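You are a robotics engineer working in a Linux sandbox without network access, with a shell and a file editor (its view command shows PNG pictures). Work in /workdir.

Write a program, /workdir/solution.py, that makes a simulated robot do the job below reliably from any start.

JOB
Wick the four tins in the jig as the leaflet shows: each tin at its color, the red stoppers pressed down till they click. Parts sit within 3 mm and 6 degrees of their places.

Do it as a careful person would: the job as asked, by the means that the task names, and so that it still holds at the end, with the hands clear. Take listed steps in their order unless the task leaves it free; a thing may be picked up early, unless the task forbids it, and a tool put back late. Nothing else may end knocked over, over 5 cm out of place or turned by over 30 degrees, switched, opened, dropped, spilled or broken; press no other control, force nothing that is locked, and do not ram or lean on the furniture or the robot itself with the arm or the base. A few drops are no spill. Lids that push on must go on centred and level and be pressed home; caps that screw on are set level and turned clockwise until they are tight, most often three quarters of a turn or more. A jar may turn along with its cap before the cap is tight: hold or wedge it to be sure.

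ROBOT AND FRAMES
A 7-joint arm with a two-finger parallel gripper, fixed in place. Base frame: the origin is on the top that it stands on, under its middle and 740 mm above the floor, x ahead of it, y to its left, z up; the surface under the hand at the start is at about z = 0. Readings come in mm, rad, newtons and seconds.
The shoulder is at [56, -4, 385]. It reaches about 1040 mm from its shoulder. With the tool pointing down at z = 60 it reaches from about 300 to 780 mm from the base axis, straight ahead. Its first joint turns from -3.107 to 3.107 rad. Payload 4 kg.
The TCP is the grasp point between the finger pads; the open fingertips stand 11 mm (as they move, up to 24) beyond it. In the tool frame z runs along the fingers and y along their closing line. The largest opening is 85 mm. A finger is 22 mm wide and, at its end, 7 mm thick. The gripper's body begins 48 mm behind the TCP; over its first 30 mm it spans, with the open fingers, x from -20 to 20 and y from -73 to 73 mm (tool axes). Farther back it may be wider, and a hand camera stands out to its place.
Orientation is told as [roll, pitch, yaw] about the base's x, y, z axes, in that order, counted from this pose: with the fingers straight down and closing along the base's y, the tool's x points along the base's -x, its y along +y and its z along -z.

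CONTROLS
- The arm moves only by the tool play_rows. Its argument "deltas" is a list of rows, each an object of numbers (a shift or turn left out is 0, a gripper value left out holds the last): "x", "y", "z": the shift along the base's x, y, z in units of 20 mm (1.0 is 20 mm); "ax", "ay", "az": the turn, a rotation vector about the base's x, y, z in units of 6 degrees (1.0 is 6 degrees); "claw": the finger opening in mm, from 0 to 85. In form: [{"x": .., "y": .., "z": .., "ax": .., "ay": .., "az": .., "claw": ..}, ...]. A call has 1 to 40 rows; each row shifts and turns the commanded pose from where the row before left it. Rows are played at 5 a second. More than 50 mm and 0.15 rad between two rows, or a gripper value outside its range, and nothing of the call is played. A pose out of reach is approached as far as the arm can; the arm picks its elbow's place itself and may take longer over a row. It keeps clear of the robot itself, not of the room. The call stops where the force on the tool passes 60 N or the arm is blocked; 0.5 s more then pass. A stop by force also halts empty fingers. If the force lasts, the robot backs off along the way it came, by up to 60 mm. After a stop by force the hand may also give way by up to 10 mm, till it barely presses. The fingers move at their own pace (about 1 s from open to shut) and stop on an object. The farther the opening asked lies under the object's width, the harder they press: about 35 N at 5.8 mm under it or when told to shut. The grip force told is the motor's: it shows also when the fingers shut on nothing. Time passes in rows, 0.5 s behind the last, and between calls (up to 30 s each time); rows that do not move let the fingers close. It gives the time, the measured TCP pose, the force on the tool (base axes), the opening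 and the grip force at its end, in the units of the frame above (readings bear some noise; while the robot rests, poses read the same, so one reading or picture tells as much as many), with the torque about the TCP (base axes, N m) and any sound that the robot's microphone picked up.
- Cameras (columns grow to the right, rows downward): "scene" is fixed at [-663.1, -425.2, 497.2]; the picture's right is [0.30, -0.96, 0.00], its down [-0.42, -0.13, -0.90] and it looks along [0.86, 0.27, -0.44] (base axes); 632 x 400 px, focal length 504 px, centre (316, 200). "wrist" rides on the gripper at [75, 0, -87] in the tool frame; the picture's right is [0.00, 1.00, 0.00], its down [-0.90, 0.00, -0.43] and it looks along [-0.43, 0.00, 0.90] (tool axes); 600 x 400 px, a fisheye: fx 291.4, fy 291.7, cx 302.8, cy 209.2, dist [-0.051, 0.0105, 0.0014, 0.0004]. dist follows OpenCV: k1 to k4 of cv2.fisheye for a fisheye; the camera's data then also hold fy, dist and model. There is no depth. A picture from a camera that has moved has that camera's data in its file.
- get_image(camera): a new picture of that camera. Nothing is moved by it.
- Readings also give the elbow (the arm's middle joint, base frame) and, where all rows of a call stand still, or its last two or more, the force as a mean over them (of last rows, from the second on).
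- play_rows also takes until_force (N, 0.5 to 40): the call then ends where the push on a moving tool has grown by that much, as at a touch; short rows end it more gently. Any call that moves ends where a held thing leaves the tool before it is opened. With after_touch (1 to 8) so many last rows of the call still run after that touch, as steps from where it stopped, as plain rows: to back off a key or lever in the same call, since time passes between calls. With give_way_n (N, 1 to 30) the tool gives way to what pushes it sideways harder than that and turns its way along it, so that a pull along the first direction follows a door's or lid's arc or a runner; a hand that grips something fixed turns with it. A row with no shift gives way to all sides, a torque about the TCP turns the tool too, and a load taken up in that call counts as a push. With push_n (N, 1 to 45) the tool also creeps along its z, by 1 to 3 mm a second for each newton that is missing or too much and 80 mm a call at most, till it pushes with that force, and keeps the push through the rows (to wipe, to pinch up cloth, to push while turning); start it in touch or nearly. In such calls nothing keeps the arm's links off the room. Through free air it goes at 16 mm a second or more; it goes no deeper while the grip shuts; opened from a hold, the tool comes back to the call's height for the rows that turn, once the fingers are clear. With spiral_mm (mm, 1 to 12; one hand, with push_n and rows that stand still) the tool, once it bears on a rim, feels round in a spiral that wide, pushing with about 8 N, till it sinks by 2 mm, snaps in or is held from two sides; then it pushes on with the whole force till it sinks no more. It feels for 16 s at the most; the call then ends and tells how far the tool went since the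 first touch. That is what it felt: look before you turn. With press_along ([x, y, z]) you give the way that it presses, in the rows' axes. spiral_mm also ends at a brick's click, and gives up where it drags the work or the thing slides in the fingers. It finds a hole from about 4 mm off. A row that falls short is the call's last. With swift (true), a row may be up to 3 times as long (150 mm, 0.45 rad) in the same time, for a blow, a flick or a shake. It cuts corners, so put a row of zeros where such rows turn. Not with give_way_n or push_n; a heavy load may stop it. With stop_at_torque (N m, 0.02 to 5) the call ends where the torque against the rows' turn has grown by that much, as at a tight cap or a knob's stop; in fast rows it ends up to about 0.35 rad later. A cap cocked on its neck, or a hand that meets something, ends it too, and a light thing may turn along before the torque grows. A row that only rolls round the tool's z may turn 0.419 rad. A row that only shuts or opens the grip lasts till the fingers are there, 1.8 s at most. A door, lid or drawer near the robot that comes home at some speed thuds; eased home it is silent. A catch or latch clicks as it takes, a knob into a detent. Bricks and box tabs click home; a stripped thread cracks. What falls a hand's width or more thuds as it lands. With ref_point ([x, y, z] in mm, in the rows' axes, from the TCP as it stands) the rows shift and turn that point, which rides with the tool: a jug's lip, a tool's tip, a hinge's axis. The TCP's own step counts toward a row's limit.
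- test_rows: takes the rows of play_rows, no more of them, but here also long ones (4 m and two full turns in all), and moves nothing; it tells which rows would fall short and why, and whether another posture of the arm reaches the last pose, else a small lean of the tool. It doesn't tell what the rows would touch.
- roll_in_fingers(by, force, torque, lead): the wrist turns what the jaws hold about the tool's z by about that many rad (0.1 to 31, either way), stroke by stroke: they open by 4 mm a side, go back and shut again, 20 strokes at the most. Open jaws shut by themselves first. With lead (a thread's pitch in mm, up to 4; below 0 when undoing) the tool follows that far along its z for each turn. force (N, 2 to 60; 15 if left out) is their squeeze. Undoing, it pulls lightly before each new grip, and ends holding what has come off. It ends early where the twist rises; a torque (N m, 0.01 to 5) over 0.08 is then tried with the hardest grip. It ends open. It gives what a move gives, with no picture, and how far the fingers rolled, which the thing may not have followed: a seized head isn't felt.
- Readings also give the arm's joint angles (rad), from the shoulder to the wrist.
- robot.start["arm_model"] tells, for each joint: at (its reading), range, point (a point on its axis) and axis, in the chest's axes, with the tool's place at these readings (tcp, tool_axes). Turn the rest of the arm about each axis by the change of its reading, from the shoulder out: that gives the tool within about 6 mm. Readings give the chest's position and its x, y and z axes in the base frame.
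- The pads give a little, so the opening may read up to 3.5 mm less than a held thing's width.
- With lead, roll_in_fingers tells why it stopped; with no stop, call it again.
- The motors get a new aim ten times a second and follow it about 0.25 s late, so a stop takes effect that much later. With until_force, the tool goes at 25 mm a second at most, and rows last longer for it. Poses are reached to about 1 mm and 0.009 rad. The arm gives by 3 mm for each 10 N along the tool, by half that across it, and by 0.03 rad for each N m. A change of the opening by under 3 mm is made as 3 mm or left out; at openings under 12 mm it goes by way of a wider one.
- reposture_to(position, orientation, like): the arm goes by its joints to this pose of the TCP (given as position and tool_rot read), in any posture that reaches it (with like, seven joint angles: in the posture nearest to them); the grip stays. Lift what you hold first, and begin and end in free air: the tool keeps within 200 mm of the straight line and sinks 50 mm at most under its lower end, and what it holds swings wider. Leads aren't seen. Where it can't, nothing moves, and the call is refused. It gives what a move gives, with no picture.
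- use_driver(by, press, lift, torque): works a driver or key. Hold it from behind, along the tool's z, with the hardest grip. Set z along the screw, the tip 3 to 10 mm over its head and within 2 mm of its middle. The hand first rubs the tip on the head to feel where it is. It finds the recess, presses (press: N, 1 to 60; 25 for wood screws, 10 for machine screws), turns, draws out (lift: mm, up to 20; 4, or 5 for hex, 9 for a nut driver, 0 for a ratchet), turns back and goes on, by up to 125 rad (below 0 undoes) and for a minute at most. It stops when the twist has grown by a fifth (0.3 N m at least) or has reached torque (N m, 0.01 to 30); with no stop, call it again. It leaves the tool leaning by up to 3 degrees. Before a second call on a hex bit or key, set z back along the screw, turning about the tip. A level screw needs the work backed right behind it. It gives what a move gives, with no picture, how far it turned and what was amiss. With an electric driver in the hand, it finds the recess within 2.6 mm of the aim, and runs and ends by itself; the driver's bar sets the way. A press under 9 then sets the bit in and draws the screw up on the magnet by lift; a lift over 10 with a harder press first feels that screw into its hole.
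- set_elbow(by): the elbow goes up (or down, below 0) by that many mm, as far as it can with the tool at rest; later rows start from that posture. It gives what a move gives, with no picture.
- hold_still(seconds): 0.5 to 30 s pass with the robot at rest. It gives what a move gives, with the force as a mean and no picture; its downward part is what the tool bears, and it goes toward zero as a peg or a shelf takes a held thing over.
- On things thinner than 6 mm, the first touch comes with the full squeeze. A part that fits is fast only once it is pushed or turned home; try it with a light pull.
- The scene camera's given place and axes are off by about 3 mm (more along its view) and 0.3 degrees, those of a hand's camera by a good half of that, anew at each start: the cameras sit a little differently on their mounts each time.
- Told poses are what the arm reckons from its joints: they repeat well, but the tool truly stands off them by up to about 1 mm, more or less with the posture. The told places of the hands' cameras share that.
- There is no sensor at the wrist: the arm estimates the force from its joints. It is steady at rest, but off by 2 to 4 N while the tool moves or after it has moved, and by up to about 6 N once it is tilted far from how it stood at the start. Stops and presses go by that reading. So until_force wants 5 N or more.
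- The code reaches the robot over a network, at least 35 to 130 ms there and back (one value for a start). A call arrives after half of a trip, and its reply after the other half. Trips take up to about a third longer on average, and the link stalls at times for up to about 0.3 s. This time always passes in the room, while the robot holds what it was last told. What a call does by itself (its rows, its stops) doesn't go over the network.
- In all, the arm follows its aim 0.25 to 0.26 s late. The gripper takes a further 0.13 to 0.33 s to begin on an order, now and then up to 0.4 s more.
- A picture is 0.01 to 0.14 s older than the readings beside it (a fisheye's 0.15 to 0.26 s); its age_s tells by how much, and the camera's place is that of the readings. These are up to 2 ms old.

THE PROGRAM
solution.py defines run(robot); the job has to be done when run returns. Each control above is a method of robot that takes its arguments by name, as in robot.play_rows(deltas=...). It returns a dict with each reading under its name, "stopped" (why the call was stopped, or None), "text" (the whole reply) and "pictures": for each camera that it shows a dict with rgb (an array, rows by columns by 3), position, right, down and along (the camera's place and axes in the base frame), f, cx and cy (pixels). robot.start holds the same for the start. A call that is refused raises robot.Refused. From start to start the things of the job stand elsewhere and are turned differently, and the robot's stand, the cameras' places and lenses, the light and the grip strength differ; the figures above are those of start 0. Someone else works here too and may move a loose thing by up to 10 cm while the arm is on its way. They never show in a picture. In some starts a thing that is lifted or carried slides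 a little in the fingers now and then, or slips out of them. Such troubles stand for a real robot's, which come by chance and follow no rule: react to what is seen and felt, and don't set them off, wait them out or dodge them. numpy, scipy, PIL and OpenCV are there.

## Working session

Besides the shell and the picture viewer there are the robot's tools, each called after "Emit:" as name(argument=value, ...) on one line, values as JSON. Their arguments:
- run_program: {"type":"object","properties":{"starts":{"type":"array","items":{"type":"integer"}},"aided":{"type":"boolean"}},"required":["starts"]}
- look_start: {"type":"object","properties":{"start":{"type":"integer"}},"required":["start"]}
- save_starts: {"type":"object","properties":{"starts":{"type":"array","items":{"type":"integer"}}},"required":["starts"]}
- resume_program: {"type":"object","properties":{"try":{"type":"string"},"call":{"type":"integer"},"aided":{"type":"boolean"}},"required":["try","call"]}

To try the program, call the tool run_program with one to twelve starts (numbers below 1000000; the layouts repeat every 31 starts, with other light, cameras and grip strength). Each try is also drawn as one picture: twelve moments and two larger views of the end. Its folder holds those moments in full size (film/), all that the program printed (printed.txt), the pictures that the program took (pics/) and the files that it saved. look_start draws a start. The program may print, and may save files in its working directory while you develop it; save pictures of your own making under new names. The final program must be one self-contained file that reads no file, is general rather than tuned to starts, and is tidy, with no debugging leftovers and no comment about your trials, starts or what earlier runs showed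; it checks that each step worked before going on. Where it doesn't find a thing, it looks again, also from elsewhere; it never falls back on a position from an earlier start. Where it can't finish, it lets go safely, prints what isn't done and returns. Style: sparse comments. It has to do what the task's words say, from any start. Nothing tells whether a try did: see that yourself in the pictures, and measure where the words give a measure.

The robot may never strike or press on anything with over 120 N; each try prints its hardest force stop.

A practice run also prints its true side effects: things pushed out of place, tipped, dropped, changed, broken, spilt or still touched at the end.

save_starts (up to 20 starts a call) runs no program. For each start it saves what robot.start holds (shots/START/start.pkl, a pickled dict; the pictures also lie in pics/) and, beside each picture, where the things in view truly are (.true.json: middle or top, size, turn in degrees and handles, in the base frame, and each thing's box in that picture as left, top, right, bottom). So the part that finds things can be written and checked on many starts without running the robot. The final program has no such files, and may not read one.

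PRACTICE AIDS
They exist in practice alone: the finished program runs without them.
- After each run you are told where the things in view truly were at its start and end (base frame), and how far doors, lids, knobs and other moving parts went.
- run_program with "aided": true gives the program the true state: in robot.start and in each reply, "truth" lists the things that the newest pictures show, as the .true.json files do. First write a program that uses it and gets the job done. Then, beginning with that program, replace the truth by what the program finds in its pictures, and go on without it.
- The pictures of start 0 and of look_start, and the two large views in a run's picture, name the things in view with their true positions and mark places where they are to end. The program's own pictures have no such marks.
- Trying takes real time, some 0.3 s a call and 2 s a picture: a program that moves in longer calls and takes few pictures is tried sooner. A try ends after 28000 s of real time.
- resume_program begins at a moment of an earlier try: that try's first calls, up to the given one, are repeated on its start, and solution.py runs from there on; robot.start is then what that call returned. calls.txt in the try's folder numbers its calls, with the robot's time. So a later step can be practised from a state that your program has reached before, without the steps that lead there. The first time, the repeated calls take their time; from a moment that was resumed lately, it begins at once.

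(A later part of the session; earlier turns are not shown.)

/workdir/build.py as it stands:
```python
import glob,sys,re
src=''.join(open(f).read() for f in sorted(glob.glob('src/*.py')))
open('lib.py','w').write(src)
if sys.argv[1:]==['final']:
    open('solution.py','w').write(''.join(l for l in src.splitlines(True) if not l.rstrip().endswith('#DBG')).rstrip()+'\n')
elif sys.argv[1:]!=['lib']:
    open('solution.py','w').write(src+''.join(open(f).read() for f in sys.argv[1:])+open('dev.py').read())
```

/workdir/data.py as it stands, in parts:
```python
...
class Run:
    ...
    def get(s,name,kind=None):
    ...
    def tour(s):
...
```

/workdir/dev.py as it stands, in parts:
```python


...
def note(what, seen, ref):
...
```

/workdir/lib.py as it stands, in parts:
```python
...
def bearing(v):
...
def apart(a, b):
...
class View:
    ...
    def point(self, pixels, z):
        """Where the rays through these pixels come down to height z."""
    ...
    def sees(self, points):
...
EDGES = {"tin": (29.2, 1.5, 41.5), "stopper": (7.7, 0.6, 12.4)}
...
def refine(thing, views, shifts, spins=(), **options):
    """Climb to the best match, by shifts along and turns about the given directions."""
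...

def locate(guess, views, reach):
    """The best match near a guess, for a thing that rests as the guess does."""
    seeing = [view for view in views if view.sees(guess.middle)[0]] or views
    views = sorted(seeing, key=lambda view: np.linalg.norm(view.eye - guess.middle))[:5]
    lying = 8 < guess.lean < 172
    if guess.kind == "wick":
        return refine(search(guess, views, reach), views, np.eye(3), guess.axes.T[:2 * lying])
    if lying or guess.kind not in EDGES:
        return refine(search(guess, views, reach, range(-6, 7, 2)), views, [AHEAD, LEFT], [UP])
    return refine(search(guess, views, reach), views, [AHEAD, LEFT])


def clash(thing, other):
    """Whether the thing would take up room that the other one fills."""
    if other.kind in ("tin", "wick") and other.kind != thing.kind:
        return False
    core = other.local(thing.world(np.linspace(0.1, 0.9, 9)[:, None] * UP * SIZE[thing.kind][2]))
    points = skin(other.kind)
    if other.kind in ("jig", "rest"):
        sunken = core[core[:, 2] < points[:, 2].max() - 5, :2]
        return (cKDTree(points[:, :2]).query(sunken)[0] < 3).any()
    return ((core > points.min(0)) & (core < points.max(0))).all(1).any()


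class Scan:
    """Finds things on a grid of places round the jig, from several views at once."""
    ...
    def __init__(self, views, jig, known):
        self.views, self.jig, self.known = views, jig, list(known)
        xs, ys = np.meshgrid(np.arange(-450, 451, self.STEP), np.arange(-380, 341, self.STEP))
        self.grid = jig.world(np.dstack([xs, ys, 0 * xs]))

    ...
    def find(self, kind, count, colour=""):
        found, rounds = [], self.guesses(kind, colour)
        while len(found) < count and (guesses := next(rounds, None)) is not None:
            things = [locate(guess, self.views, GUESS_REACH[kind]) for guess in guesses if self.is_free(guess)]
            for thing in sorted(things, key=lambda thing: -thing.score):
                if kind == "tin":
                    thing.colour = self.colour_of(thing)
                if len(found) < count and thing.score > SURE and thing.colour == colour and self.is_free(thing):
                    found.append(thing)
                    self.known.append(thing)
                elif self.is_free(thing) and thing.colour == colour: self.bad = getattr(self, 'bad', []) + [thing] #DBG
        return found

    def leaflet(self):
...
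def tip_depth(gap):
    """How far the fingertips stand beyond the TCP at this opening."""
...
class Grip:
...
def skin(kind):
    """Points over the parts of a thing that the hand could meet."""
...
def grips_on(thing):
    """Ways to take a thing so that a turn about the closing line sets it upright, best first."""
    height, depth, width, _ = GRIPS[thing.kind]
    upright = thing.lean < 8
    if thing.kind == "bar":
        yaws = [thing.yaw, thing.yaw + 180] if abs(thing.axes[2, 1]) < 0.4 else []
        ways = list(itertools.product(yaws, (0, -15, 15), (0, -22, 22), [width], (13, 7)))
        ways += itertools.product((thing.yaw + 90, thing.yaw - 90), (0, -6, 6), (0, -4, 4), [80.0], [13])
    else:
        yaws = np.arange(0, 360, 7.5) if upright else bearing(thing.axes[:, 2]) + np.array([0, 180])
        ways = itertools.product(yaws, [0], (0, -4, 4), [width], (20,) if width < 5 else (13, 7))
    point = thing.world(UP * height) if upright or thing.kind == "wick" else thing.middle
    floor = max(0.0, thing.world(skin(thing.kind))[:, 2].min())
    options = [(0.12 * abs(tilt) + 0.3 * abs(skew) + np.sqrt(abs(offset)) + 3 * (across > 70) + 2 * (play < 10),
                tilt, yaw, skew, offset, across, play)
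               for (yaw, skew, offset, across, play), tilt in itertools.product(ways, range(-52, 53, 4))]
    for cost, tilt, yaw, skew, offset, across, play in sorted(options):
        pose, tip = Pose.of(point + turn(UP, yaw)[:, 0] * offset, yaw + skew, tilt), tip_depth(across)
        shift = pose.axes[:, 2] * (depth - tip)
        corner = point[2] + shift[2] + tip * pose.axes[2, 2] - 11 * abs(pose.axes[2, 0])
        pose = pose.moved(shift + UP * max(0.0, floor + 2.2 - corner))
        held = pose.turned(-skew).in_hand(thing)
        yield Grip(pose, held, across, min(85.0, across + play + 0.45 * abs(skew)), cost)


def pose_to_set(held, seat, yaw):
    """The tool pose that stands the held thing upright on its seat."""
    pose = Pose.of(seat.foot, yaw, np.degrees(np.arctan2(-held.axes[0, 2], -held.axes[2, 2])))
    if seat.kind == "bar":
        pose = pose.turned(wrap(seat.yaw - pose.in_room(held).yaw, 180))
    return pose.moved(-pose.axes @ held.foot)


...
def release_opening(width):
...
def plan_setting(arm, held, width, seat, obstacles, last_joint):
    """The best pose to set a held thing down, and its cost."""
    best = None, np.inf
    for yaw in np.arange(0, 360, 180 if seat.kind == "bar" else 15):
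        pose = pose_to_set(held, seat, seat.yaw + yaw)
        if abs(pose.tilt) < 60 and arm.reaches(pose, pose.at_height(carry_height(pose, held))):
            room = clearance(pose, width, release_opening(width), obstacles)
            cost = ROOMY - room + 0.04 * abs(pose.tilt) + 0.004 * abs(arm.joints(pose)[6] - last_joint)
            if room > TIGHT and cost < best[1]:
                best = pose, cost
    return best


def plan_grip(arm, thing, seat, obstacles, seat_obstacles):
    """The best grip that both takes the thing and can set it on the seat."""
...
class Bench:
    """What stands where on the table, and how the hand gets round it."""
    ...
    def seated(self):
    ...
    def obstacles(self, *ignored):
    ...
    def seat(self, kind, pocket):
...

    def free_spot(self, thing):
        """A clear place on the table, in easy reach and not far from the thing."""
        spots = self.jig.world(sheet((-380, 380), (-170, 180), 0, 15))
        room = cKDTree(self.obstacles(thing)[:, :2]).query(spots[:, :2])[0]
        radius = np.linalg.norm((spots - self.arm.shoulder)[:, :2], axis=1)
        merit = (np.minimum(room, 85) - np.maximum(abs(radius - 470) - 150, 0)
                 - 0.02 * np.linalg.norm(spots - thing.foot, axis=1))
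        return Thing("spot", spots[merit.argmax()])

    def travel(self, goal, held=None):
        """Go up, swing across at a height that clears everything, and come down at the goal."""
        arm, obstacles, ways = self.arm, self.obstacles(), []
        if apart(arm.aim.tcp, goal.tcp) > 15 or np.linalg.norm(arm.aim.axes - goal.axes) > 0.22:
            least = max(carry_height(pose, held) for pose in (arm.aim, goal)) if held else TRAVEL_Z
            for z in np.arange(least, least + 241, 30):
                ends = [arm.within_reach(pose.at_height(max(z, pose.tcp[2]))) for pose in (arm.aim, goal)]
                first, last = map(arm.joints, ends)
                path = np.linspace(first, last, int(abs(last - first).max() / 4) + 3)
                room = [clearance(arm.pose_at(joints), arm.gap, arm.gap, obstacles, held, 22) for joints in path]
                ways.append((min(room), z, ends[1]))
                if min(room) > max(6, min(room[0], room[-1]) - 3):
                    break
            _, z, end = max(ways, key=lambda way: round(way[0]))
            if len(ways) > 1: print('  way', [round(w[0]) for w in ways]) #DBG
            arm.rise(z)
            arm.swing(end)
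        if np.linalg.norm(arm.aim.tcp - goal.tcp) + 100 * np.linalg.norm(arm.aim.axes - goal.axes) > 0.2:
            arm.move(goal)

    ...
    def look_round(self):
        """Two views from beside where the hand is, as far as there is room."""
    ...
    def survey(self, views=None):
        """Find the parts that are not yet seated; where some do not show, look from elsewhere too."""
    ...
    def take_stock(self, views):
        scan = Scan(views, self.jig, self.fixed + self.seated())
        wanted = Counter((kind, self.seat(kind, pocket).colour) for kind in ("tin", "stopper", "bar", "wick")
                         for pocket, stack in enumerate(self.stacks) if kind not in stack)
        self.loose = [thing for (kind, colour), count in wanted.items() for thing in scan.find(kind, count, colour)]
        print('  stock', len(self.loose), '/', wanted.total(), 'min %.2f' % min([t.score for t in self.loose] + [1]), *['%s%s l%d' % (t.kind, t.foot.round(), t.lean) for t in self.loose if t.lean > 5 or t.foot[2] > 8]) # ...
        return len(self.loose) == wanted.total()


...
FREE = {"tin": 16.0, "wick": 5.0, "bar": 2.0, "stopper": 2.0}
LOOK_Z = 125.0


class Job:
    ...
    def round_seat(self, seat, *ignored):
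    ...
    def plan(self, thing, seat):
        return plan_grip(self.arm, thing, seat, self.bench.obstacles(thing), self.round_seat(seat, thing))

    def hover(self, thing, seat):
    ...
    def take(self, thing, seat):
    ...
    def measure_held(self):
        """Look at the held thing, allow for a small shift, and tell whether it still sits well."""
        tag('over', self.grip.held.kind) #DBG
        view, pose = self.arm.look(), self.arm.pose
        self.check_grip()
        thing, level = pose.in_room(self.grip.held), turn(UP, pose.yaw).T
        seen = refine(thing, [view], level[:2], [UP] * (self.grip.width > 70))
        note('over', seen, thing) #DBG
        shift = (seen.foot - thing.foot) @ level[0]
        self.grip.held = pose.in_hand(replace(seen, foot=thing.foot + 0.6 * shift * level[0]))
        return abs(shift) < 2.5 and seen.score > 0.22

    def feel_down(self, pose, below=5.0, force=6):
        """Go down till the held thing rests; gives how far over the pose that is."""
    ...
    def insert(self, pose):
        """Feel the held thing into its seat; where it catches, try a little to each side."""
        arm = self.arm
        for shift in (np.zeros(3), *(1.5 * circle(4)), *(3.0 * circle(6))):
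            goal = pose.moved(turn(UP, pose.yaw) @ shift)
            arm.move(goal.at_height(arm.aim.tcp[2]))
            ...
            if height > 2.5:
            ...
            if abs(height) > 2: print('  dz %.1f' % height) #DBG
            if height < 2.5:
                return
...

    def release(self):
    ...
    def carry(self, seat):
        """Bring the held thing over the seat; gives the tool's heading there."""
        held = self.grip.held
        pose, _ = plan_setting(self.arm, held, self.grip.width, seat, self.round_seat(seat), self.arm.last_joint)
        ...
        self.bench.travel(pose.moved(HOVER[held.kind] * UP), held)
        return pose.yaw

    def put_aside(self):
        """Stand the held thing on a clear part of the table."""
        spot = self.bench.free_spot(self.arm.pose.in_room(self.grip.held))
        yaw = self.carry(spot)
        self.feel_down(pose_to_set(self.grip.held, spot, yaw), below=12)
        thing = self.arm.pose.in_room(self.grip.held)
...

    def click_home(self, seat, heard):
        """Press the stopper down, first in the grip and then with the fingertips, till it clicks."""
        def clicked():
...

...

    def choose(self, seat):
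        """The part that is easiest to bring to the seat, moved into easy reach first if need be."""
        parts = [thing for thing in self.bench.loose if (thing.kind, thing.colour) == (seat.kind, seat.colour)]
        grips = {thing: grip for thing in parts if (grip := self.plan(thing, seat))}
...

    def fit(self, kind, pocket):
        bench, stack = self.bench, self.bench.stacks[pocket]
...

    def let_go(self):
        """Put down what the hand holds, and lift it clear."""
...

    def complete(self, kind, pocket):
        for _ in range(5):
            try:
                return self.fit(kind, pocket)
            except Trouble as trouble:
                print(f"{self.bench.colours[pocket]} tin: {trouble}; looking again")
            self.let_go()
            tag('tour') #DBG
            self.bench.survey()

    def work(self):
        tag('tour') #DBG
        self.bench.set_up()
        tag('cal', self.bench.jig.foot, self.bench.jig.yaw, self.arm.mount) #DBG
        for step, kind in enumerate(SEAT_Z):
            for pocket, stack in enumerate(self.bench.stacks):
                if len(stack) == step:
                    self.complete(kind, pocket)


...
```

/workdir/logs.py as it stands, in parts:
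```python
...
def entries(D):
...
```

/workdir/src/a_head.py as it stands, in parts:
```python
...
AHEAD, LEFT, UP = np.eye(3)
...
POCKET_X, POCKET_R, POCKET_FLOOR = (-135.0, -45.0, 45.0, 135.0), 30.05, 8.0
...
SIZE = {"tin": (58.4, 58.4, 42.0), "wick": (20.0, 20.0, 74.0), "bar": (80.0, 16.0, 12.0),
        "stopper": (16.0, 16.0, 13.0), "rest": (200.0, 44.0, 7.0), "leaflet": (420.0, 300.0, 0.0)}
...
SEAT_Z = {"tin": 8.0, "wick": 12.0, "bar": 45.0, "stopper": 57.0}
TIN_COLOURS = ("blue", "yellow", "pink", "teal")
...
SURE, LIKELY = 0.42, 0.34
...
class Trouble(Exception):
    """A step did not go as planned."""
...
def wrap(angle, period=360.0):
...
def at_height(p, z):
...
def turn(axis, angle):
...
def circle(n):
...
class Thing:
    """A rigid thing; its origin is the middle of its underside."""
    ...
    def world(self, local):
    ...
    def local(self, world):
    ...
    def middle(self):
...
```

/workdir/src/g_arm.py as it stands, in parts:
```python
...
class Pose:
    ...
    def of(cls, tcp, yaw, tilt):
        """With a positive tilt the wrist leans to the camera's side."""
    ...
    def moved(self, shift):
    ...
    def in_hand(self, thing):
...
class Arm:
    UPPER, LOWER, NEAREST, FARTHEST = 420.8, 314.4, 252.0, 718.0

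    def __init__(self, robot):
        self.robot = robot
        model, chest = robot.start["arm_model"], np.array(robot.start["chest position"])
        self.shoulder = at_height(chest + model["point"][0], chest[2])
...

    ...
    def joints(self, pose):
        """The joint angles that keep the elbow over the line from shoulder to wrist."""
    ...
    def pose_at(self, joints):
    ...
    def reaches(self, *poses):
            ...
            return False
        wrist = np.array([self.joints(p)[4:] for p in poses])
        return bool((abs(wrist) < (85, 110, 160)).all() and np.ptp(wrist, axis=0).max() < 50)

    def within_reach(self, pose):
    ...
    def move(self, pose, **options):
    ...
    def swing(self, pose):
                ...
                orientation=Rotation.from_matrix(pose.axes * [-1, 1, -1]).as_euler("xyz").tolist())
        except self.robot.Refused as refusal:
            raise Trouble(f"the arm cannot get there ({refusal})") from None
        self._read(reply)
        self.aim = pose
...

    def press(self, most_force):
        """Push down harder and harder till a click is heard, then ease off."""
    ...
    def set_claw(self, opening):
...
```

Emit:
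run_program(starts=[2,9,12,17], aided=true)

```text
start 2: the program ran to its end; ended at 854 s after 604 calls; force stops 0; side effects: none; picture: runs/012_start2/film.png
truly, at the start (base frame, mm): teal tin middle [415.0, 548.0, 21.0], turned -85.0 degrees; waxed wick middle [343.0, 446.0, 37.0], turned -134.0 degrees; wick bar middle [181.0, -32.0, 6.0], turned 53.0 degrees; pink tin middle [130.0, 655.0, 21.0], turned -19.0 degrees; waxed wick middle [401.0, 385.0, 41.0], turned -86.0 degrees; wick bar middle [546.0, 4.0, 6.0], turned 75.0 degrees; yellow tin middle [326.0, 566.0, 21.0], turned 160.0 degrees; waxed wick middle [409.0, 230.0, 37.0], turned 9.0 degrees; wick bar middle [558.0, -82.0, 6.0], turned 174.0 degrees; blue tin middle [153.0, 522.0, 21.0], turned 149.0 degrees; waxed wick middle [360.0, 222.0, 37.0], turned -119.0 degrees; wick bar middle [247.0, 70.0, 6.0], turned 153.0 degrees; red wick stopper middle [378.0, 170.0, 7.0], turned 13.0 degrees; red wick stopper middle [412.0, 90.0, 7.0], turned -102.0 degrees; red wick stopper middle [336.0, 305.0, 7.0], turned 64.0 degrees; red wick stopper middle [348.0, 94.0, 7.0], turned 160.0 degrees
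truly, at the end (base frame, mm): teal tin middle [284.0, 445.0, 29.0], turned -86.0 degrees; waxed wick middle [284.0, 445.0, 49.0], turned -137.0 degrees; wick bar middle [284.0, 445.0, 51.0], turned 1.0 degrees; pink tin middle [283.0, 355.0, 29.0], turned -42.0 degrees; waxed wick middle [284.0, 355.0, 49.0], turned -71.0 degrees; wick bar middle [283.0, 265.0, 51.0], turned -180.0 degrees; yellow tin middle [284.0, 265.0, 29.0], turned 138.0 degrees; waxed wick middle [284.0, 266.0, 49.0], turned 23.0 degrees; wick bar middle [284.0, 175.0, 51.0], turned 180.0 degrees; blue tin middle [284.0, 176.0, 29.0], turned 112.0 degrees; waxed wick middle [284.0, 175.0, 49.0], turned -110.0 degrees; wick bar middle [284.0, 355.0, 51.0], turned 180.0 degrees; red wick stopper middle [284.0, 266.0, 64.0], turned 38.0 degrees; red wick stopper middle [284.0, 175.0, 64.0], turned -67.0 degrees; red wick stopper middle [284.0, 445.0, 64.0], turned 97.0 degrees; red wick stopper middle [284.0, 355.0, 64.0], turned -161.0 degrees
  stock 16 / 16 min 0.53
  caught 5.4 [0. 0. 0.] tilt 0
  dz 5.1
  at tin d9.8 s0.07
teal tin: the tin is no longer where it was; looking again
  stock 13 / 13 min 0.52
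  way [-24, 4, 18, 22]
  way [9, 17, 22]
  way [14, 22]
  way [7, 18, 22]
  way [0, 12]
All four tins are wicked.

start 9: the program ran to its end; ended at 1078 s after 701 calls; force stops 0; side effects: none; picture: runs/012_start9/film.png
truly, at the start (base frame, mm): teal tin middle [402.0, 535.0, 21.0], turned -56.0 degrees; waxed wick middle [317.0, 431.0, 25.0], turned 21.0 degrees; wick bar middle [159.0, 229.0, 6.0], turned -69.0 degrees; pink tin middle [290.0, 708.0, 21.0], turned 173.0 degrees; waxed wick middle [457.0, 418.0, 37.0], turned -70.0 degrees; wick bar middle [369.0, 109.0, 6.0], turned -69.0 degrees; yellow tin middle [444.0, 632.0, 21.0], turned -98.0 degrees; waxed wick middle [375.0, 337.0, 41.0], turned -94.0 degrees; wick bar middle [395.0, -11.0, 6.0], turned 107.0 degrees; blue tin middle [192.0, 599.0, 21.0], turned 80.0 degrees; waxed wick middle [441.0, 321.0, 37.0], turned 40.0 degrees; wick bar middle [263.0, 91.0, 6.0], turned 166.0 degrees; red wick stopper middle [333.0, 224.0, 7.0], turned -109.0 degrees; red wick stopper middle [416.0, 208.0, 7.0], turned 88.0 degrees; red wick stopper middle [437.0, 253.0, 7.0], turned 111.0 degrees; red wick stopper middle [436.0, 96.0, 7.0], turned -88.0 degrees
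truly, at the end (base frame, mm): teal tin middle [283.0, 496.0, 29.0], turned -41.0 degrees; waxed wick middle [318.0, 432.0, 24.0], turned 20.0 degrees; wick bar middle [159.0, 229.0, 6.0], turned -69.0 degrees; pink tin middle [290.0, 708.0, 21.0], turned 173.0 degrees; wick bar middle [283.0, 315.0, 51.0], turned 0.0 degrees; yellow tin middle [283.0, 315.0, 29.0], turned -99.0 degrees; wick bar middle [283.0, 225.0, 51.0], turned 180.0 degrees; blue tin middle [283.0, 226.0, 29.0], turned 50.0 degrees; waxed wick middle [284.0, 496.0, 49.0], turned 64.0 degrees; wick bar middle [284.0, 496.0, 51.0], turned 180.0 degrees; red wick stopper middle [284.0, 226.0, 64.0], turned 106.0 degrees; red wick stopper middle [284.0, 496.0, 64.0], turned 142.0 degrees; red wick stopper middle [283.0, 316.0, 64.0], turned -46.0 degrees; wick rest middle [377.0, 362.0, 4.0], turned -94.0 degrees; leaflet middle [587.0, 360.0, 133.0], turned -90.0 degrees
  stock 16 / 16 min 0.51 wick[350. 429.   9.] l63
pink tin: the arm cannot get there (it found no way there; nothing moved); looking again
  stock 14 / 14 min 0.51 wick[351. 429.   9.] l63
pink tin: the arm cannot get there (it found no way there; nothing moved); looking again
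  stock 14 / 14 min 0.53 wick[351. 429.   9.] l63
pink tin: the arm cannot get there (it found no way there; nothing moved); looking again
  stock 14 / 14 min 0.51 wick[351. 429.  10.] l64
pink tin: the arm cannot get there (it found no way there; nothing moved); looking again
  stock 14 / 14 min 0.51 wick[351. 428.  10.] l64
pink tin: the arm cannot get there (it found no way there; nothing moved); looking again
  stock 14 / 14 min 0.51 wick[352. 428.   9.] l64
Not done: tin at pocket 3, wick at pocket 3, bar at pocket 3, stopper at pocket 3

start 12: the program ran to its end; ended at 875 s after 632 calls; force stops 0; side effects: none; picture: runs/012_start12/film.png
truly, at the start (base frame, mm): teal tin middle [399.0, 507.0, 21.0], turned 94.0 degrees; waxed wick middle [417.0, 394.0, 41.0], turned -87.0 degrees; wick bar middle [527.0, 50.0, 6.0], turned 155.0 degrees; pink tin middle [252.0, 708.0, 21.0], turned -100.0 degrees; waxed wick middle [365.0, 338.0, 37.0], turned 113.0 degrees; wick bar middle [338.0, -57.0, 6.0], turned 14.0 degrees; yellow tin middle [443.0, 630.0, 21.0], turned -91.0 degrees; waxed wick middle [352.0, 262.0, 37.0], turned -176.0 degrees; wick bar middle [174.0, 84.0, 6.0], turned -41.0 degrees; blue tin middle [218.0, 567.0, 21.0], turned 84.0 degrees; waxed wick middle [354.0, 215.0, 37.0], turned -143.0 degrees; wick bar middle [407.0, 154.0, 6.0], turned -30.0 degrees; red wick stopper middle [393.0, 61.0, 7.0], turned 165.0 degrees; red wick stopper middle [294.0, 41.0, 7.0], turned -174.0 degrees; red wick stopper middle [396.0, -1.0, 7.0], turned 129.0 degrees; red wick stopper middle [323.0, 84.0, 7.0], turned -127.0 degrees
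truly, at the end (base frame, mm): teal tin middle [283.0, 445.0, 29.0], turned 101.0 degrees; wick bar middle [284.0, 266.0, 51.0], turned 177.0 degrees; pink tin middle [283.0, 356.0, 29.0], turned -115.0 degrees; wick bar middle [283.0, 176.0, 51.0], turned 0.0 degrees; yellow tin middle [283.0, 266.0, 29.0], turned -90.0 degrees; waxed wick middle [283.0, 446.0, 49.0], turned -163.0 degrees; wick bar middle [283.0, 446.0, 51.0], turned 180.0 degrees; blue tin middle [283.0, 175.0, 29.0], turned 55.0 degrees; wick bar middle [283.0, 356.0, 51.0], turned 0.0 degrees; red wick stopper middle [283.0, 356.0, 64.0], turned -143.0 degrees; red wick stopper middle [283.0, 446.0, 64.0], turned -89.0 degrees; red wick stopper middle [283.0, 176.0, 64.0], turned 174.0 degrees; red wick stopper middle [284.0, 267.0, 64.0], turned -98.0 degrees; wick rest middle [420.0, 319.0, 4.0], turned -87.0 degrees; leaflet middle [570.0, 350.0, 133.0], turned -90.0 degrees
  stock 16 / 16 min 0.56
  way [15, 22]
  way [6, 15]
  at stopper d6.4 s0.09
teal tin: the stopper is no longer where it was; looking again
  stock 1 / 1 min 0.65
All four tins are wicked.

start 17: the program ran to its end; ended at 857 s after 629 calls; force stops 0; side effects: none; picture: runs/012_start17/film.png
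truly, at the start (base frame, mm): teal tin middle [398.0, 552.0, 21.0], turned -146.0 degrees; waxed wick middle [359.0, 424.0, 37.0], turned -61.0 degrees; wick bar middle [425.0, 196.0, 6.0], turned -11.0 degrees; pink tin middle [287.0, 701.0, 21.0], turned -89.0 degrees; waxed wick middle [398.0, 400.0, 41.0], turned -90.0 degrees; wick bar middle [163.0, -9.0, 6.0], turned 51.0 degrees; yellow tin middle [415.0, 698.0, 21.0], turned 16.0 degrees; waxed wick middle [461.0, 302.0, 37.0], turned 41.0 degrees; wick bar middle [409.0, 80.0, 6.0], turned 107.0 degrees; blue tin middle [196.0, 556.0, 21.0], turned -20.0 degrees; waxed wick middle [340.0, 269.0, 37.0], turned 64.0 degrees; wick bar middle [341.0, -9.0, 6.0], turned -6.0 degrees; red wick stopper middle [384.0, 238.0, 7.0], turned 137.0 degrees; red wick stopper middle [260.0, 88.0, 7.0], turned 99.0 degrees; red wick stopper middle [341.0, 204.0, 7.0], turned 116.0 degrees; red wick stopper middle [533.0, 111.0, 7.0], turned -79.0 degrees
truly, at the end (base frame, mm): teal tin middle [283.0, 495.0, 29.0], turned -146.0 degrees; waxed wick middle [283.0, 405.0, 49.0], turned -47.0 degrees; wick bar middle [283.0, 405.0, 51.0], turned 0.0 degrees; pink tin middle [283.0, 405.0, 29.0], turned -106.0 degrees; waxed wick middle [284.0, 494.0, 49.0], turned -67.0 degrees; wick bar middle [283.0, 494.0, 51.0], turned -1.0 degrees; yellow tin middle [283.0, 315.0, 29.0], turned 101.0 degrees; waxed wick middle [284.0, 225.0, 49.0], turned 47.0 degrees; wick bar middle [284.0, 315.0, 51.0], turned 180.0 degrees; blue tin middle [283.0, 226.0, 29.0], turned -57.0 degrees; waxed wick middle [284.0, 316.0, 49.0], turned 98.0 degrees; wick bar middle [284.0, 225.0, 51.0], turned 0.0 degrees; red wick stopper middle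 [284.0, 225.0, 64.0], turned 137.0 degrees; red wick stopper middle [284.0, 316.0, 64.0], turned 134.0 degrees; red wick stopper middle [283.0, 405.0, 64.0], turned 143.0 degrees; red wick stopper middle [284.0, 494.0, 64.0], turned 18.0 degrees
  stock 16 / 16 min 0.50
  caught 5.4 [0. 0. 0.] tilt -7
  dz 4.7
pink tin: the arm stopped (stopped in row 5: the held thing left the tool; the commanded pose is now the measured one); looking again
  stock 10 / 10 min 0.50
  at wick d0.4 s0.35
  way [5, 5, 5, 5, 5, 5, 5, 5, 5]
  over bar d3.9 s0.53
  post bar d3.8 s0.58
the bar does not sit as it should True
  dz 2.2
  way [14, 22]
  way [7, 17, 22]
All four tins are wicked.
```

```bash
cd /workdir
cat > x_trace.py <<'E'
import sys; from logs import *
from lib import *
D=sys.argv[1]; E=entries('runs/'+D)
if len(sys.argv)==2:
    print(' '.join('%d:%s'%(i,''.join(str(x)[:4] for x in a['tag'][:3] if not hasattr(x,'shape'))) for i,(n,a,o) in enumerate(E) if n=='tag' and a['tag'][0] in('pre','over','tour'))); sys.exit()
lo,hi=int(sys.argv[2]),int(sys.argv[3]); pos=(0,0)
for i,(n,a,o) in enumerate(E):
    if 'position' in o: pos=o['position']
    if not lo<=i<=hi or n=='hold_still': continue
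    if n=='tag': print(i,a['tag'])
    elif n=='note': print(i,'note',a['what'],a['foot'].round(1),round(bearing(a['axes'][:,0]),1),'ref',a['ref'].round(1),round(bearing(a['ref_axes'][:,0]),1),round(a['score'],2))
    elif n=='get_image': print('   ',o['file'].split('/')[-1][:4],[(t['name'][-4:],[int(x) for x in t['centre']],int(t['yaw']),t['tilt']) for t in o.get('truth') or [] if apart(t['centre'],pos)<60])
    else: print(i,n[:4],len(a.get('deltas',[])),a.get('until_force',''),a.get('deltas',[{}])[0].get('claw',''),o['position'],np.degrees(o['tool_rot']).round(0),o['contact_force'],o['finger_gap'],o.get('heard',''),(o['stopped'] or '')[:40])
E
cat > x1.py <<'E'
from logs import *; from lib import *
for D in ('012_start2','012_start17'):
    E=entries('runs/'+D)
    print([i for i,(n,a,o) in enumerate(E) if a.get('until_force')==8],[i for i,(n,a,o) in enumerate(E) if n=='note' and apart(a['foot'],a['ref'])>3])
E
python3 x1.py; python3 x_trace.py 012_start9
```

```text
[139] [173]
[150] [561, 574]
1:tour 38:pretin 57:overtin 77:pretin 96:overtin 117:prewick 138:tour 173:prewick 194:tour 229:prewick 250:tour 285:prewick 306:tour 341:prewick 362:tour 397:pretin 416:overtin 437:prewick 455:overwick 476:prewick 495:overwick 516:prewick 534:overwick 555:prebar 574:overbar 594:prebar 613:overbar 633:prebar 652:overbar 672:prestop 691:overstop 715:prestop 734:overstop 758:prestop 777:overstop
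```

```bash
cd /workdir && python3 x_trace.py 012_start2 124 152; echo; python3 x_trace.py 012_start17 136 165; echo;  python3 x_trace.py 012_start17 548 575; echo; python3 x_trace.py 012_start9 114 138
```

```text
124 play 17 12  [128.8, 654.3, 41.5] [  0.   0. -98.] [-0.1, 2.2, -0.9] 70.8  
125 ('at', 'tin')
    127_ [(' tin', [130, 655, 21], -19, 0)]
128 note at [129.5 654.1   0. ] 0.0 ref [129.3 655.    0. ] 0.0 0.65
129 play 1  55.0 [128.8, 654.5, 41.9] [  0.   0. -98.] [-0.1, 2.2, -0.6] 57.7  
130 play 5   [129.4, 655.3, 164.5] [  0.   0. -98.] [1.2, 1.7, -2.8] 57.7  
131 repo 0   [283.5, 355.5, 165.4] [   0.    0. -120.] [1.8, 1.3, -1.3] 57.7  
132 play 4   [283.5, 355.9, 71.8] [   0.    0. -120.] [2.2, 2.2, 1.3] 57.7  
133 ('over', 'tin')
    134_ [(' tin', [284, 356, 52], -41, 0)]
136 note over [284.2 355.9  30. ] -22.1 ref [283.2 355.5  30. ] -22.1 0.61
137 play 1   [283.4, 355.8, 72.2] [   0.    0. -120.] [2.1, 2.1, 1.3] 57.7  
138 play 11 6  [283.1, 355.9, 55.7] [   0.    0. -120.] [1.0, 0.8, -0.1] 57.7  stopped in row 9: the force on the tool 
139 play 5 8  [283.0, 355.7, 55.4] [   0.    0. -120.] [0.9, 1.2, -0.3] 58.0  stopped in row 3: the force on the tool 
140 play 1   [283.7, 355.7, 58.9] [   0.    0. -120.] [0.9, 1.8, -1.1] 58.0  
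141 play 1   [282.1, 354.1, 59.1] [   0.    0. -120.] [1.2, 1.5, -0.8] 58.0  
142 play 6 6  [282.8, 354.9, 48.3] [  -0.    0. -120.] [0.5, 1.8, 0.1] 57.7  stopped in row 6: the force on the tool 
143 play 1  70.1 [282.7, 354.9, 48.3] [  -0.    0. -120.] [0.5, 1.8, 0.2] 70.0  
144 play 3   [282.3, 354.2, 130.4] [  -0.    0. -120.] [1.4, 2.2, -1.8] 70.0  
145 ('post', 'tin', 2)
146 play 2   [243.3, 376.7, 130.6] [   0.    0. -120.] [1.7, 0.2, -1.3] 70.0  
    146_ [(' tin', [283, 355, 29], -42, 0)]
149 play 4   [321.5, 332.1, 130.3] [  -0.    0. -120.] [-0.5, 1.8, -0.7] 70.0  
    149_ [(' tin', [283, 355, 29], -42, 0), ('pper', [336, 305, 7], 64, 0)]
152 play 2   [282.9, 354.1, 130.3] [   0.    0. -120.] [2.0, 1.3, -0.4] 70.0  

136 ('at', 'tin')
    139_ [(' tin', [287, 701, 21], -89, 0)]
139 note at [287.1 699.8   0. ] 0.0 ref [287.1 700.    0. ] 0.0 0.6
140 play 1  55.0 [287.1, 698.4, 42.0] [   0.    8. -105.] [0.3, -0.7, -0.1] 58.5  
141 play 5   [286.8, 698.3, 164.4] [   0.    8. -105.] [0.2, -0.2, 0.4] 58.5  
142 repo 0   [282.8, 403.7, 165.2] [  -0.    8. -120.] [1.2, 0.6, 0.0] 58.5  
143 play 4   [282.2, 402.6, 72.3] [  -0.    8. -120.] [0.5, 1.0, 0.5] 58.5  
144 ('over', 'tin')
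    146_ [(' tin', [284, 406, 51], -104, 0)]
147 note over [284.  405.1  30. ] -14.8 ref [283.2 404.9  30. ] -14.8 0.61
148 play 1   [282.7, 404.0, 72.3] [  -0.    8. -120.] [0.0, 0.8, 0.7] 58.5  
149 play 11 6  [281.6, 402.8, 55.6] [  -0.    8. -120.] [-1.2, -0.2, 0.3] 58.1  stopped in row 9: the force on the tool 
150 play 5 8  [281.1, 402.4, 54.9] [  -0.    8. -120.] [-0.9, -2.1, 0.9] 58.1  stopped in row 3: the force on the tool 
151 play 1   [282.6, 403.5, 59.4] [  -0.    8. -120.] [-0.1, 0.7, 1.1] 58.1  
152 play 1   [281.2, 402.6, 59.1] [  -0.    8. -120.] [0.3, 1.6, 0.2] 58.1  
153 play 6 6  [281.7, 402.5, 49.4] [  -0.    8. -120.] [0.4, 1.4, 1.0] 58.1  stopped in row 6: the force on the tool 
154 play 1  70.1 [281.7, 402.4, 49.3] [  -0.    8. -120.] [0.4, 0.6, 0.7] 70.3  
155 play 3   [281.3, 401.6, 131.2] [  -0.    8. -120.] [-0.5, 1.2, -0.1] 70.3  
156 ('post', 'tin', 2)
157 play 2   [242.2, 424.9, 130.5] [   0.    8. -120.] [0.1, 0.4, 0.3] 70.3  
    158_ [(' tin', [283, 405, 29], -106, 0)]
160 play 3   [320.5, 379.9, 130.5] [  -0.    8. -120.] [0.4, 0.2, 0.2] 70.3  
    161_ [('wick', [359, 424, 37], -61, 0), (' tin', [283, 405, 29], -106, 0)]
163 play 2   [281.3, 402.0, 130.2] [   0.    8. -120.] [-1.4, -0.1, 1.4] 70.3  
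164 note post [283.1 404.    8. ] -180.0 ref [283.  404.8   8. ] -180.0 0.62
165 play 2   [281.4, 401.6, 166.0] [  -0.    8. -120.] [-0.3, 1.0, 0.6] 70.3  

548 play 1   [171.0, -3.4, 125.0] [   0.  -32. -144.] [0.3, 2.0, 2.1] 35.5  
549 play 20 12  [171.3, -3.4, 28.3] [   0.  -32. -144.] [0.3, 0.5, 1.3] 35.1  
550 ('at', 'bar')
    498_ [(' bar', [163, -9, 6], 51, 0)]
553 note at [162.7 -10.1   0. ] -129.1 ref [163.2  -9.5   0. ] -129.1 0.54
554 play 1  11.0 [171.2, -3.5, 28.8] [   0.  -32. -144.] [0.4, 0.6, 1.2] 15.9  
555 play 5   [170.8, -3.5, 165.9] [   0.  -32. -144.] [-0.8, 1.6, -0.4] 15.9  
556 repo 0   [292.5, 491.9, 164.8] [ -0. -32. 180.] [-0.2, 0.0, 1.5] 15.9  
557 play 2   [292.9, 491.8, 124.9] [  0. -32. 180.] [0.7, 0.7, -0.9] 15.9  
558 ('over', 'bar')
    505_ [(' tin', [283, 495, 29], -146, 0), ('wick', [283, 494, 49], -67, 0), (' bar', [284, 492, 102], 0, 0)]
561 note over [284.  490.7  96.7] 180.0 ref [282.6 494.3  96.7] 180.0 0.53
562 play 1   [292.7, 491.7, 125.1] [  0. -32. 180.] [0.7, 0.6, -0.6] 15.9  
563 play 23 6  [292.4, 491.9, 74.0] [  0. -32. 180.] [0.9, -0.8, 1.5] 15.9  stopped in row 23: the force on the tool
564 play 1  28.0 [292.3, 491.8, 73.9] [  0. -32. 180.] [0.8, -0.4, 0.8] 28.5  
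565 play 2   [291.9, 491.7, 130.2] [  0. -32. 180.] [0.2, -0.2, 1.6] 28.5  
566 ('post', 'bar', 3)
567 play 2   [292.2, 536.5, 130.0] [  0. -32. 180.] [1.4, 0.8, 1.4] 28.5  
    512_ [(' tin', [283, 495, 29], -146, 0), ('wick', [283, 493, 49], -67, 3), (' bar', [284, 492, 51], 0, 0)]
570 play 3   [292.3, 446.1, 130.1] [ -0. -32. 180.] [-0.6, -0.1, 1.6] 28.5  
    515_ [(' tin', [283, 495, 29], -146, 0), ('wick', [283, 405, 49], -45, 0), (' bar', [282, 405, 51], 0, 0), (' tin', [283, 405, 29], -106, 0), ('wick', [283, 493, 49], -67, 3), (' bar', [284, 492, 51], 0, 0)]
573 play 2   [292.0, 492.1, 129.5] [  0. -32. 180.] [1.7, 1.2, 1.2] 28.5  
574 note post [283.2 491.   45. ] 179.5 ref [283.  494.8  45. ] -180.0 0.58
575 play 2   [292.3, 492.1, 165.0] [  0. -32. 180.] [-0.2, 0.7, 0.8] 28.5  

114 play 2   [282.3, 313.9, 165.0] [   0.    8. -120.] [-0.1, -0.6, -1.7] 23.2  
115 repo 0   [292.1, 433.0, 164.7] [  0.   4. 177.] [1.1, -1.0, 0.9] 22.8  
116 play 2   [292.7, 432.4, 125.1] [  0.   4. 177.] [0.8, -1.1, 0.0] 22.8  
117 ('pre', 'wick')
118 play 2   [294.3, 478.1, 124.7] [  0.   4. 177.] [0.2, -1.8, 0.8] 22.8  
    121_ [('wick', [317, 431, 25], 21, 64)]
121 play 3   [289.0, 387.1, 125.7] [  0.   4. 176.] [0.5, 0.7, 0.3] 23.2  
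    125_ [('wick', [317, 431, 25], 21, 64)]
124 play 2   [291.5, 433.4, 124.5] [  0.   4. 177.] [1.3, -1.3, 0.5] 22.8  
125 note pre [350.4 428.7   7.9] 175.5 ref [350.4 429.3   9.3] 175.4 0.59
126 play 1   [293.1, 432.7, 125.0] [  0.   4. 177.] [0.8, -0.8, 0.1] 22.8  
127 play 15 12  [293.1, 432.6, 54.0] [  0.   4. 177.] [-0.7, 0.0, 2.1] 22.8  
128 ('at', 'wick')
    131_ [('wick', [317, 431, 25], 21, 64)]
131 note at [349.8 428.4   7.9] 175.5 ref [350.4 428.7   7.9] 175.5 0.56
132 play 1  0.0 [293.1, 432.6, 54.3] [  0.   4. 176.] [-0.8, 0.1, 2.0] 2.4  
133 play 5   [293.2, 432.8, 192.8] [  0.   4. 176.] [-0.6, 0.4, -1.7] 2.4  
134 play 40 6  [293.4, 433.1, 54.2] [  0.   4. 176.] [1.5, -1.9, 1.9] 2.4  stopped in row 33: the force on the tool
135 play 1  14.4 [293.4, 433.2, 54.2] [  0.   4. 177.] [0.9, -1.6, 1.1] 14.0  
136 play 3   [293.3, 432.1, 130.6] [  0.   4. 177.] [0.0, -1.1, -0.5] 14.0  
137 play 2   [293.3, 433.0, 165.2] [  0.   4. 177.] [1.5, -0.3, -0.8] 14.0  
138 ('tour',)
```

```bash
cd /workdir && cat > x1.py <<'E'
from data import *
r=Run('012_start9'); arm=Arm(r); V,T=r.tour(); B=Bench(arm); B.jig=r.jig; B.colours=list(TIN_COLOURS)
B.fixed+=[r.jig]; S=Scan(V,r.jig,B.fixed); B.fixed+=[S.leaflet(),*S.find('rest',1)]; B.take_stock(V)
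w=[t for t in B.loose if t.lean>20][0]; spot=B.free_spot(w); print(spot.foot)
g=plan_grip(arm,w,spot,B.obstacles(w),B.obstacles(w)); print(g.pose.tcp,g.pose.yaw,g.pose.tilt,g.cost)
p,c=plan_setting(arm,g.held,g.width,spot,B.obstacles(w),arm.joints(g.pose)[6]); print(p.tcp,p.yaw,p.tilt,c)
a,b=arm.joints(g.pose.at_height(193)),arm.joints(p.at_height(193)); print(a.round(),b.round())
for q in np.linspace(a,b,9): print(arm.pose_at(q).tcp.round())
print(np.degrees(r.start['arm_model']['range']))
E
python3 x1.py
```

```text
  stock 16 / 16 min 0.51 wick[350. 429.   9.] l63
[131.88570644 427.02175239   0.        ]
[292.29918432 432.76580028  52.88609257] -183.53094159614204 -4.0 3.3732012236864213
[119.45457161 423.69083986  71.60372665] 15.000000000000014 59.42430775684403 2.6903316253570675
[ 64.  37.   0.  96.   5.  45. -71.] [119.  50.   0. 114.  68.  64.  16.]
[292. 433. 193.]
[257. 413. 175.]
[231. 395. 164.]
[213. 381. 160.]
[200. 374. 160.]
[187. 376. 165.]
[172. 386. 173.]
[151. 403. 183.]
[119. 424. 193.]
[[-175.00021824  175.00021824]
 [-125.99972169  125.99972169]
 [-175.00021824  175.00021824]
 [   2.00019566  145.00014809]
 [-175.00021824  175.00021824]
 [-117.0002736   117.0002736 ]
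 [-175.00021824  175.00021824]]
```

```bash
cd /workdir && cat > x1.py <<'E'
from data import *
R={}
for D in ['012_start%d'%s for s in (2,9,12,17)]+['011_start%d'%s for s in (0,7,8,22)]:
    r=Run(D)
    for tag,V in r.get('post'):
        kind,k=tag[1:]; V=V[:2]; seat=Thing(kind,r.jig.world([POCKET_X[k],0,SEAT_Z[kind]]),turn(UP,r.jig.yaw+90))
        a=locate(seat,V,6.25); b=refine(a,V,np.eye(3),a.axes.T[1:] if kind=='bar' else np.eye(3)[:2]); c=refine(a,V,np.eye(3))
        R.setdefault(kind,[]).append([apart(a.foot,seat.foot),a.score,apart(b.middle,seat.foot),b.middle[2]-seat.middle[2],b.lean,b.score,apart(c.foot,seat.foot),c.foot[2]-seat.foot[2]])
np.set_printoptions(linewidth=200,formatter={'float':lambda x:'%5.2f'%x})
for k,v in R.items():
    v=np.array(v); print(k,len(v)); print(np.percentile(v,[0,50,95,100],axis=0))
E
python3 x1.py
```

```text
tin 31
[[ 0.07  0.59  0.22 -1.57  0.42  0.60  0.25 -1.38]
 [ 0.44  0.63  0.79 -0.53  2.46  0.66  0.53 -0.60]
 [ 0.95  0.66  1.55  0.35  3.67  0.68  1.15  0.17]
 [ 1.05  0.67  2.39  0.83  4.55  0.68  1.59  0.28]]
wick 31
[[ 0.05  0.51  0.04 -0.87  0.00  0.52  0.05 -1.05]
 [ 0.60  0.60  0.63  1.17  0.44  0.60  0.59  1.10]
 [ 1.01  0.63  1.06  2.35  0.71  0.64  1.04  2.54]
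 [ 1.78  0.65  1.80  2.68  0.82  0.65  1.79  2.90]]
bar 31
[[ 0.01  0.46  0.04 -1.06  0.00  0.46  0.05 -1.07]
 [ 0.74  0.55  0.94  0.35  0.24  0.56  0.87  0.40]
 [ 2.00  0.60  1.97  1.18  1.33  0.60  1.98  1.15]
 [ 3.81  0.60  3.84  1.55  1.71  0.61  3.84  1.39]]
stopper 31
[[ 0.14  0.47  0.18  0.45  0.18  0.51  0.28  0.44]
 [ 0.87  0.54  0.96  0.98  1.32  0.56  0.94  0.94]
 [ 1.54  0.59  1.81  2.17  2.47  0.59  1.78  2.15]
 [ 1.81  0.60  2.03  2.29  2.75  0.60  2.03  2.27]]
```

```bash
cd /workdir && python3 - <<'E'
def sub(f,a,b,n=1):
    s=open(f).read(); assert a in s,(f,a); open(f,'w').write(s.replace(a,b) if n==0 else s.replace(a,b,n))
open('ed.py','w').write('''def sub(f,a,b):
    f='src/'+f+'.py'; s=open(f).read(); assert s.count(a)==1,(f,s.count(a),a); open(f,'w').write(s.replace(a,b))
def cut(f,a,b,new):
    f='src/'+f+'.py'; s=open(f).read(); assert s.count(a)==1,(f,s.count(a),a); i=s.index(a); j=s.index(b,i+1) if b else len(s); open(f,'w').write(s[:i]+new+s[j:])
''')
from ed import *
cut('e_scan','def locate','    lying =','''def nearest_views(views, thing):
    seeing = [view for view in views if view.sees(thing.middle)[0]] or views
    return sorted(seeing, key=lambda view: np.linalg.norm(view.eye - thing.middle))[:5]


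def locate(guess, views, reach):
    """The best match near a guess, for a thing that rests as the guess does."""
    views = nearest_views(views, guess)
''')
sub('e_scan','def clash','''def inspect(seat, views):
    """The part at a seat; it counts as level and fully down unless it plainly is not."""
    level = locate(seat, views, 7.5)
    free = refine(level, nearest_views(views, seat), np.eye(3), level.axes.T[:2])
    if free.lean > (7.5 if seat.kind in EDGES else 4.5) or abs(free.middle[2] - seat.middle[2]) > 4:
        return free
    return replace(level, foot=at_height(level.foot, seat.foot[2]))


def sits_well(thing, seat):
    askew = thing.kind == "bar" and abs(wrap(thing.yaw - seat.yaw, 180)) > 4
    return np.linalg.norm(thing.foot - seat.foot) < 2.5 and thing.lean < 4.5 and not askew


def clash''')
sub('g_arm','''        wrist = np.array([self.joints(p)[4:] for p in poses])
        return bool((abs(wrist) < (85, 110, 160)).all() and np.ptp(wrist, axis=0).max() < 50)
''','''        joints = np.array([self.joints(p) for p in poses])
        return bool(joints[:, 0].max() < self.LEFTMOST and (abs(joints[:, 4:]) < (85, 110, 160)).all()
                    and np.ptp(joints[:, 4:], axis=0).max() < 50)
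''')
sub('g_arm','''252.0, 718.0
''','''252.0, 718.0
    # Farther round, the upper arm would meet the pole on the stand.
    LEFTMOST = 97.0
''')
sub('g_arm','''as refusal:
''','''as refusal:
            self.missed.append(pose)
''')
cut('h_plan','        pose, tip = Pose.of(point + turn','def pose_to_set','''        middle, tip = point + turn(UP, yaw)[:, 0] * offset, tip_depth(across)
        corner = point[2] - depth * np.cos(np.radians(tilt)) - 11 * abs(np.sin(np.radians(tilt)))
        middle[2] += max(0.0, floor + 2.2 - corner)
        pose, square = (Pose.of(middle, heading, tilt) for heading in (yaw + skew, yaw))
        pose, square = (p.moved(p.axes[:, 2] * (depth - tip)) for p in (pose, square))
        yield Grip(pose, square.in_hand(thing), across, min(85.0, across + play + 0.45 * abs(skew)), cost)


''')
sub('h_plan','0.04 * abs(pose.tilt)','0.002 * pose.tilt ** 2')
sub('j_job','''        shift = (seen.foot - thing.foot) @ level[0]
        self.grip.held = pose.in_hand(replace(seen, foot=thing.foot + 0.6 * shift * level[0]))
        return abs(shift) < 2.5 and seen.score > 0.22
''','''        shift = (seen.foot - thing.foot) @ level[0]
        self.grip.held = pose.in_hand(replace(seen, foot=thing.foot + 0.8 * shift * level[0]))
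        if apart(seen.foot, thing.foot) > 2.8 or seen.score < 0.22:
            raise Trouble(f"the {thing.kind} slid in the fingers")
''')
sub('j_job','Look at the held thing, allow for a small shift, and tell whether it still sits well.','Look at the held thing and allow for a small shift in the fingers.')
cut('j_job','        for shift in (np.zeros(3)','            if height < 2.5','''        for shift in (*np.zeros((2, 3)), *(1.2 * circle(4)), *(2.5 * circle(6))):
            goal = pose.moved(turn(UP, pose.yaw) @ shift)
            arm.move(goal.at_height(arm.aim.tcp[2]))
            height = self.feel_down(goal)
            if abs(height) > 2: print('  %s dz %.1f' % (self.grip.held.kind, height), shift[:2].round(1), 'tilt %d' % pose.tilt) #DBG
''')
sub('j_job','seat, self.bench.obstacles(thing), self.round_seat(seat, thing))','seat, self.round_seat(thing, thing), self.round_seat(seat, thing))')
cut('j_job','    def click_home','    def choose','''    def clicked(self):
        return any(word in sound for sound in self.arm.sounds for word in ("snap", "click"))

    def click_home(self, seat):
        """Press the stopper down, first in the grip and then with the fingertips, till it clicks."""
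        arm = self.arm
        if not self.clicked():
            arm.press(21)
        if not self.clicked():
            top = Pose(seat.world(UP * SIZE["stopper"][2]), arm.aim.axes)
            top = top.moved(-top.axes @ [11 * np.clip(top.tilt / 8, -1, 1), 0, tip_depth(7)])
            arm.set_claw(release_opening(self.grip.width))
            arm.move(top.moved(4 * UP))
            arm.set_claw(7)
            arm.move(top.moved(0.5 * UP))
            arm.press(48)
            arm.move(top.moved(5 * UP))
            print('  top press', self.clicked(), 'tilt %d' % top.tilt) #DBG

''')
cut('j_job','    def fit(','    def let_go','''    def clear_seat(self, seat):
        for thing in list(self.bench.loose):
            if np.linalg.norm((thing.world(skin(thing.kind)) - seat.foot)[:, :2], axis=1).min() < POCKET_R + 4:
                self.take(thing, self.bench.free_spot(thing))
                self.put_aside()

    def fit(self, seat, wick, thing=None):
        """Bring a part to its seat, or right the one that is there, and see how it sits."""
        aim = replace(seat, foot=at_height((seat.foot + wick.foot) / 2, seat.foot[2])) if wick else seat
        if thing:
            print('  righting', thing.kind, (thing.foot - seat.foot).round(1), round(thing.lean), round(wrap(thing.yaw - seat.yaw, 180))) #DBG
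            self.take(thing, aim)
            self.arm.move(self.arm.aim.moved(FREE[seat.kind] * UP))
        else:
            self.clear_seat(seat)
            self.take(self.choose(seat), aim)
            self.carry(aim)
        self.measure_held()
        self.insert(pose_to_set(self.grip.held, aim, self.arm.aim.yaw))
        if seat.kind == "stopper":
            self.click_home(aim)
        self.release()
        tag('post', seat.kind, int(np.argmin(abs(self.bench.jig.local(seat.foot)[0] - POCKET_X)))) #DBG
        seen = inspect(seat, self.bench.look_round())
        note('post', seen, seat) #DBG
        if seen.score < LIKELY:
            raise Trouble(f"the {seat.kind} is not at its seat")
        self.bench.loose.append(seen)

''')
cut('j_job','    def complete','    def work','''    def complete(self, kind, pocket):
        bench, stack, seat = self.bench, self.bench.stacks[pocket], self.bench.seat(kind, pocket)
        self.arm.sounds.clear()
        for tries_left in range(TRIES, -1, -1):
            thing = bench.part_at(seat)
            if thing and sits_well(thing, seat) and (kind != "stopper" or self.clicked()):
                bench.loose.remove(thing)
                stack[kind] = thing
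                return
            try:
                if tries_left:
                    self.fit(seat, stack.get("wick"), thing)
            except Trouble as trouble:
                print(f"At the {bench.colours[pocket]} tin: {trouble}; looking again.")
                self.let_go()
                tag('tour') #DBG
                bench.survey()

''')
sub('j_job','LOOK_Z = 125.0\n','LOOK_Z = 125.0\nTRIES = 6\n')
sub('j_job','''        """Bring the held thing over the seat; gives the tool's heading there."""\n''','')
sub('j_job','        return pose.yaw\n','')
sub('j_job','''        yaw = self.carry(spot)
        self.feel_down(pose_to_set(self.grip.held, spot, yaw), below=12)''','''        self.carry(spot)
        self.feel_down(pose_to_set(self.grip.held, spot, self.arm.aim.yaw), below=12)''')
sub('j_job','''[thing for thing in self.bench.loose if (thing.kind, thing.colour) == (seat.kind, seat.colour)]''','self.bench.parts_for(seat)')
sub('i_bench','    def free_spot','''    def parts_for(self, seat):
        return [thing for thing in self.loose if (thing.kind, thing.colour) == (seat.kind, seat.colour)]

    def part_at(self, seat):
        near = (thing for thing in self.parts_for(seat) if np.linalg.norm(thing.foot - seat.foot) < 9 and thing.lean < 15)
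        return next(near, None)

    def free_spot''')
sub('i_bench','''        wanted = Counter((kind, self.seat(kind, pocket).colour) for kind in ("tin", "stopper", "bar", "wick")
                         for pocket, stack in enumerate(self.stacks) if kind not in stack)
''','''        wanted = Counter((seat.kind, seat.colour) for seat in seats)
''')
sub('i_bench','''        scan = Scan(views, self.jig, self.fixed + self.seated())
''','''        seats = [self.seat(kind, pocket) for kind in ("tin", "stopper", "bar", "wick")
                 for pocket, stack in enumerate(self.stacks) if kind not in stack]
        scan = Scan(views, self.jig, self.fixed + self.seated(), seats)
''')
sub('e_scan','''known):
        self.views, self.jig, self.known = views, jig, list(known)''','''known, seats=()):
        self.views, self.jig, self.known, self.seats = views, jig, list(known), seats''')
sub('e_scan','''            for thing in sorted(things''','''            things += [inspect(seat, self.views) for seat in self.seats if (seat.kind, seat.colour) == (kind, colour)]
            for thing in sorted(things''')
sub('i_bench',"            if len(ways) > 1: print('  way', [round(w[0]) for w in ways]) #DBG\n","            if _ < 10: print('  way', [round(w[0]) for w in ways]) #DBG\n")
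E
python3 build.py && python3 - <<'E'
import sys; sys.path.insert(0,'/workdir')
from data import *
for D in ['012_start2','012_start9','011_start0','011_start22']:
    r=Run(D); V,T=r.tour()
    print([[round(float(inspect(Thing(kind,r.jig.world([x,0,SEAT_Z[kind]]),turn(UP,r.jig.yaw+90)),V).score),2) for x in POCKET_X] for kind in SEAT_Z])
E
```

```text
[[0.22, 0.16, 0.16, 0.2], [0.1, 0.11, 0.08, 0.07], [0.03, 0.04, 0.04, 0.05], [0.06, 0.08, 0.08, 0.07]]
[[0.2, 0.18, 0.11, 0.2], [0.06, 0.04, 0.06, 0.05], [0.07, 0.06, 0.11, 0.06], [0.08, 0.04, 0.07, 0.04]]
[[0.27, 0.22, 0.21, 0.22], [0.15, 0.14, 0.11, 0.09], [0.05, 0.05, 0.09, 0.06], [0.05, 0.07, 0.08, 0.13]]
[[0.22, 0.16, 0.15, 0.19], [0.15, 0.16, 0.13, 0.14], [0.09, 0.08, 0.04, 0.04], [0.06, 0.06, 0.08, 0.06]]
```

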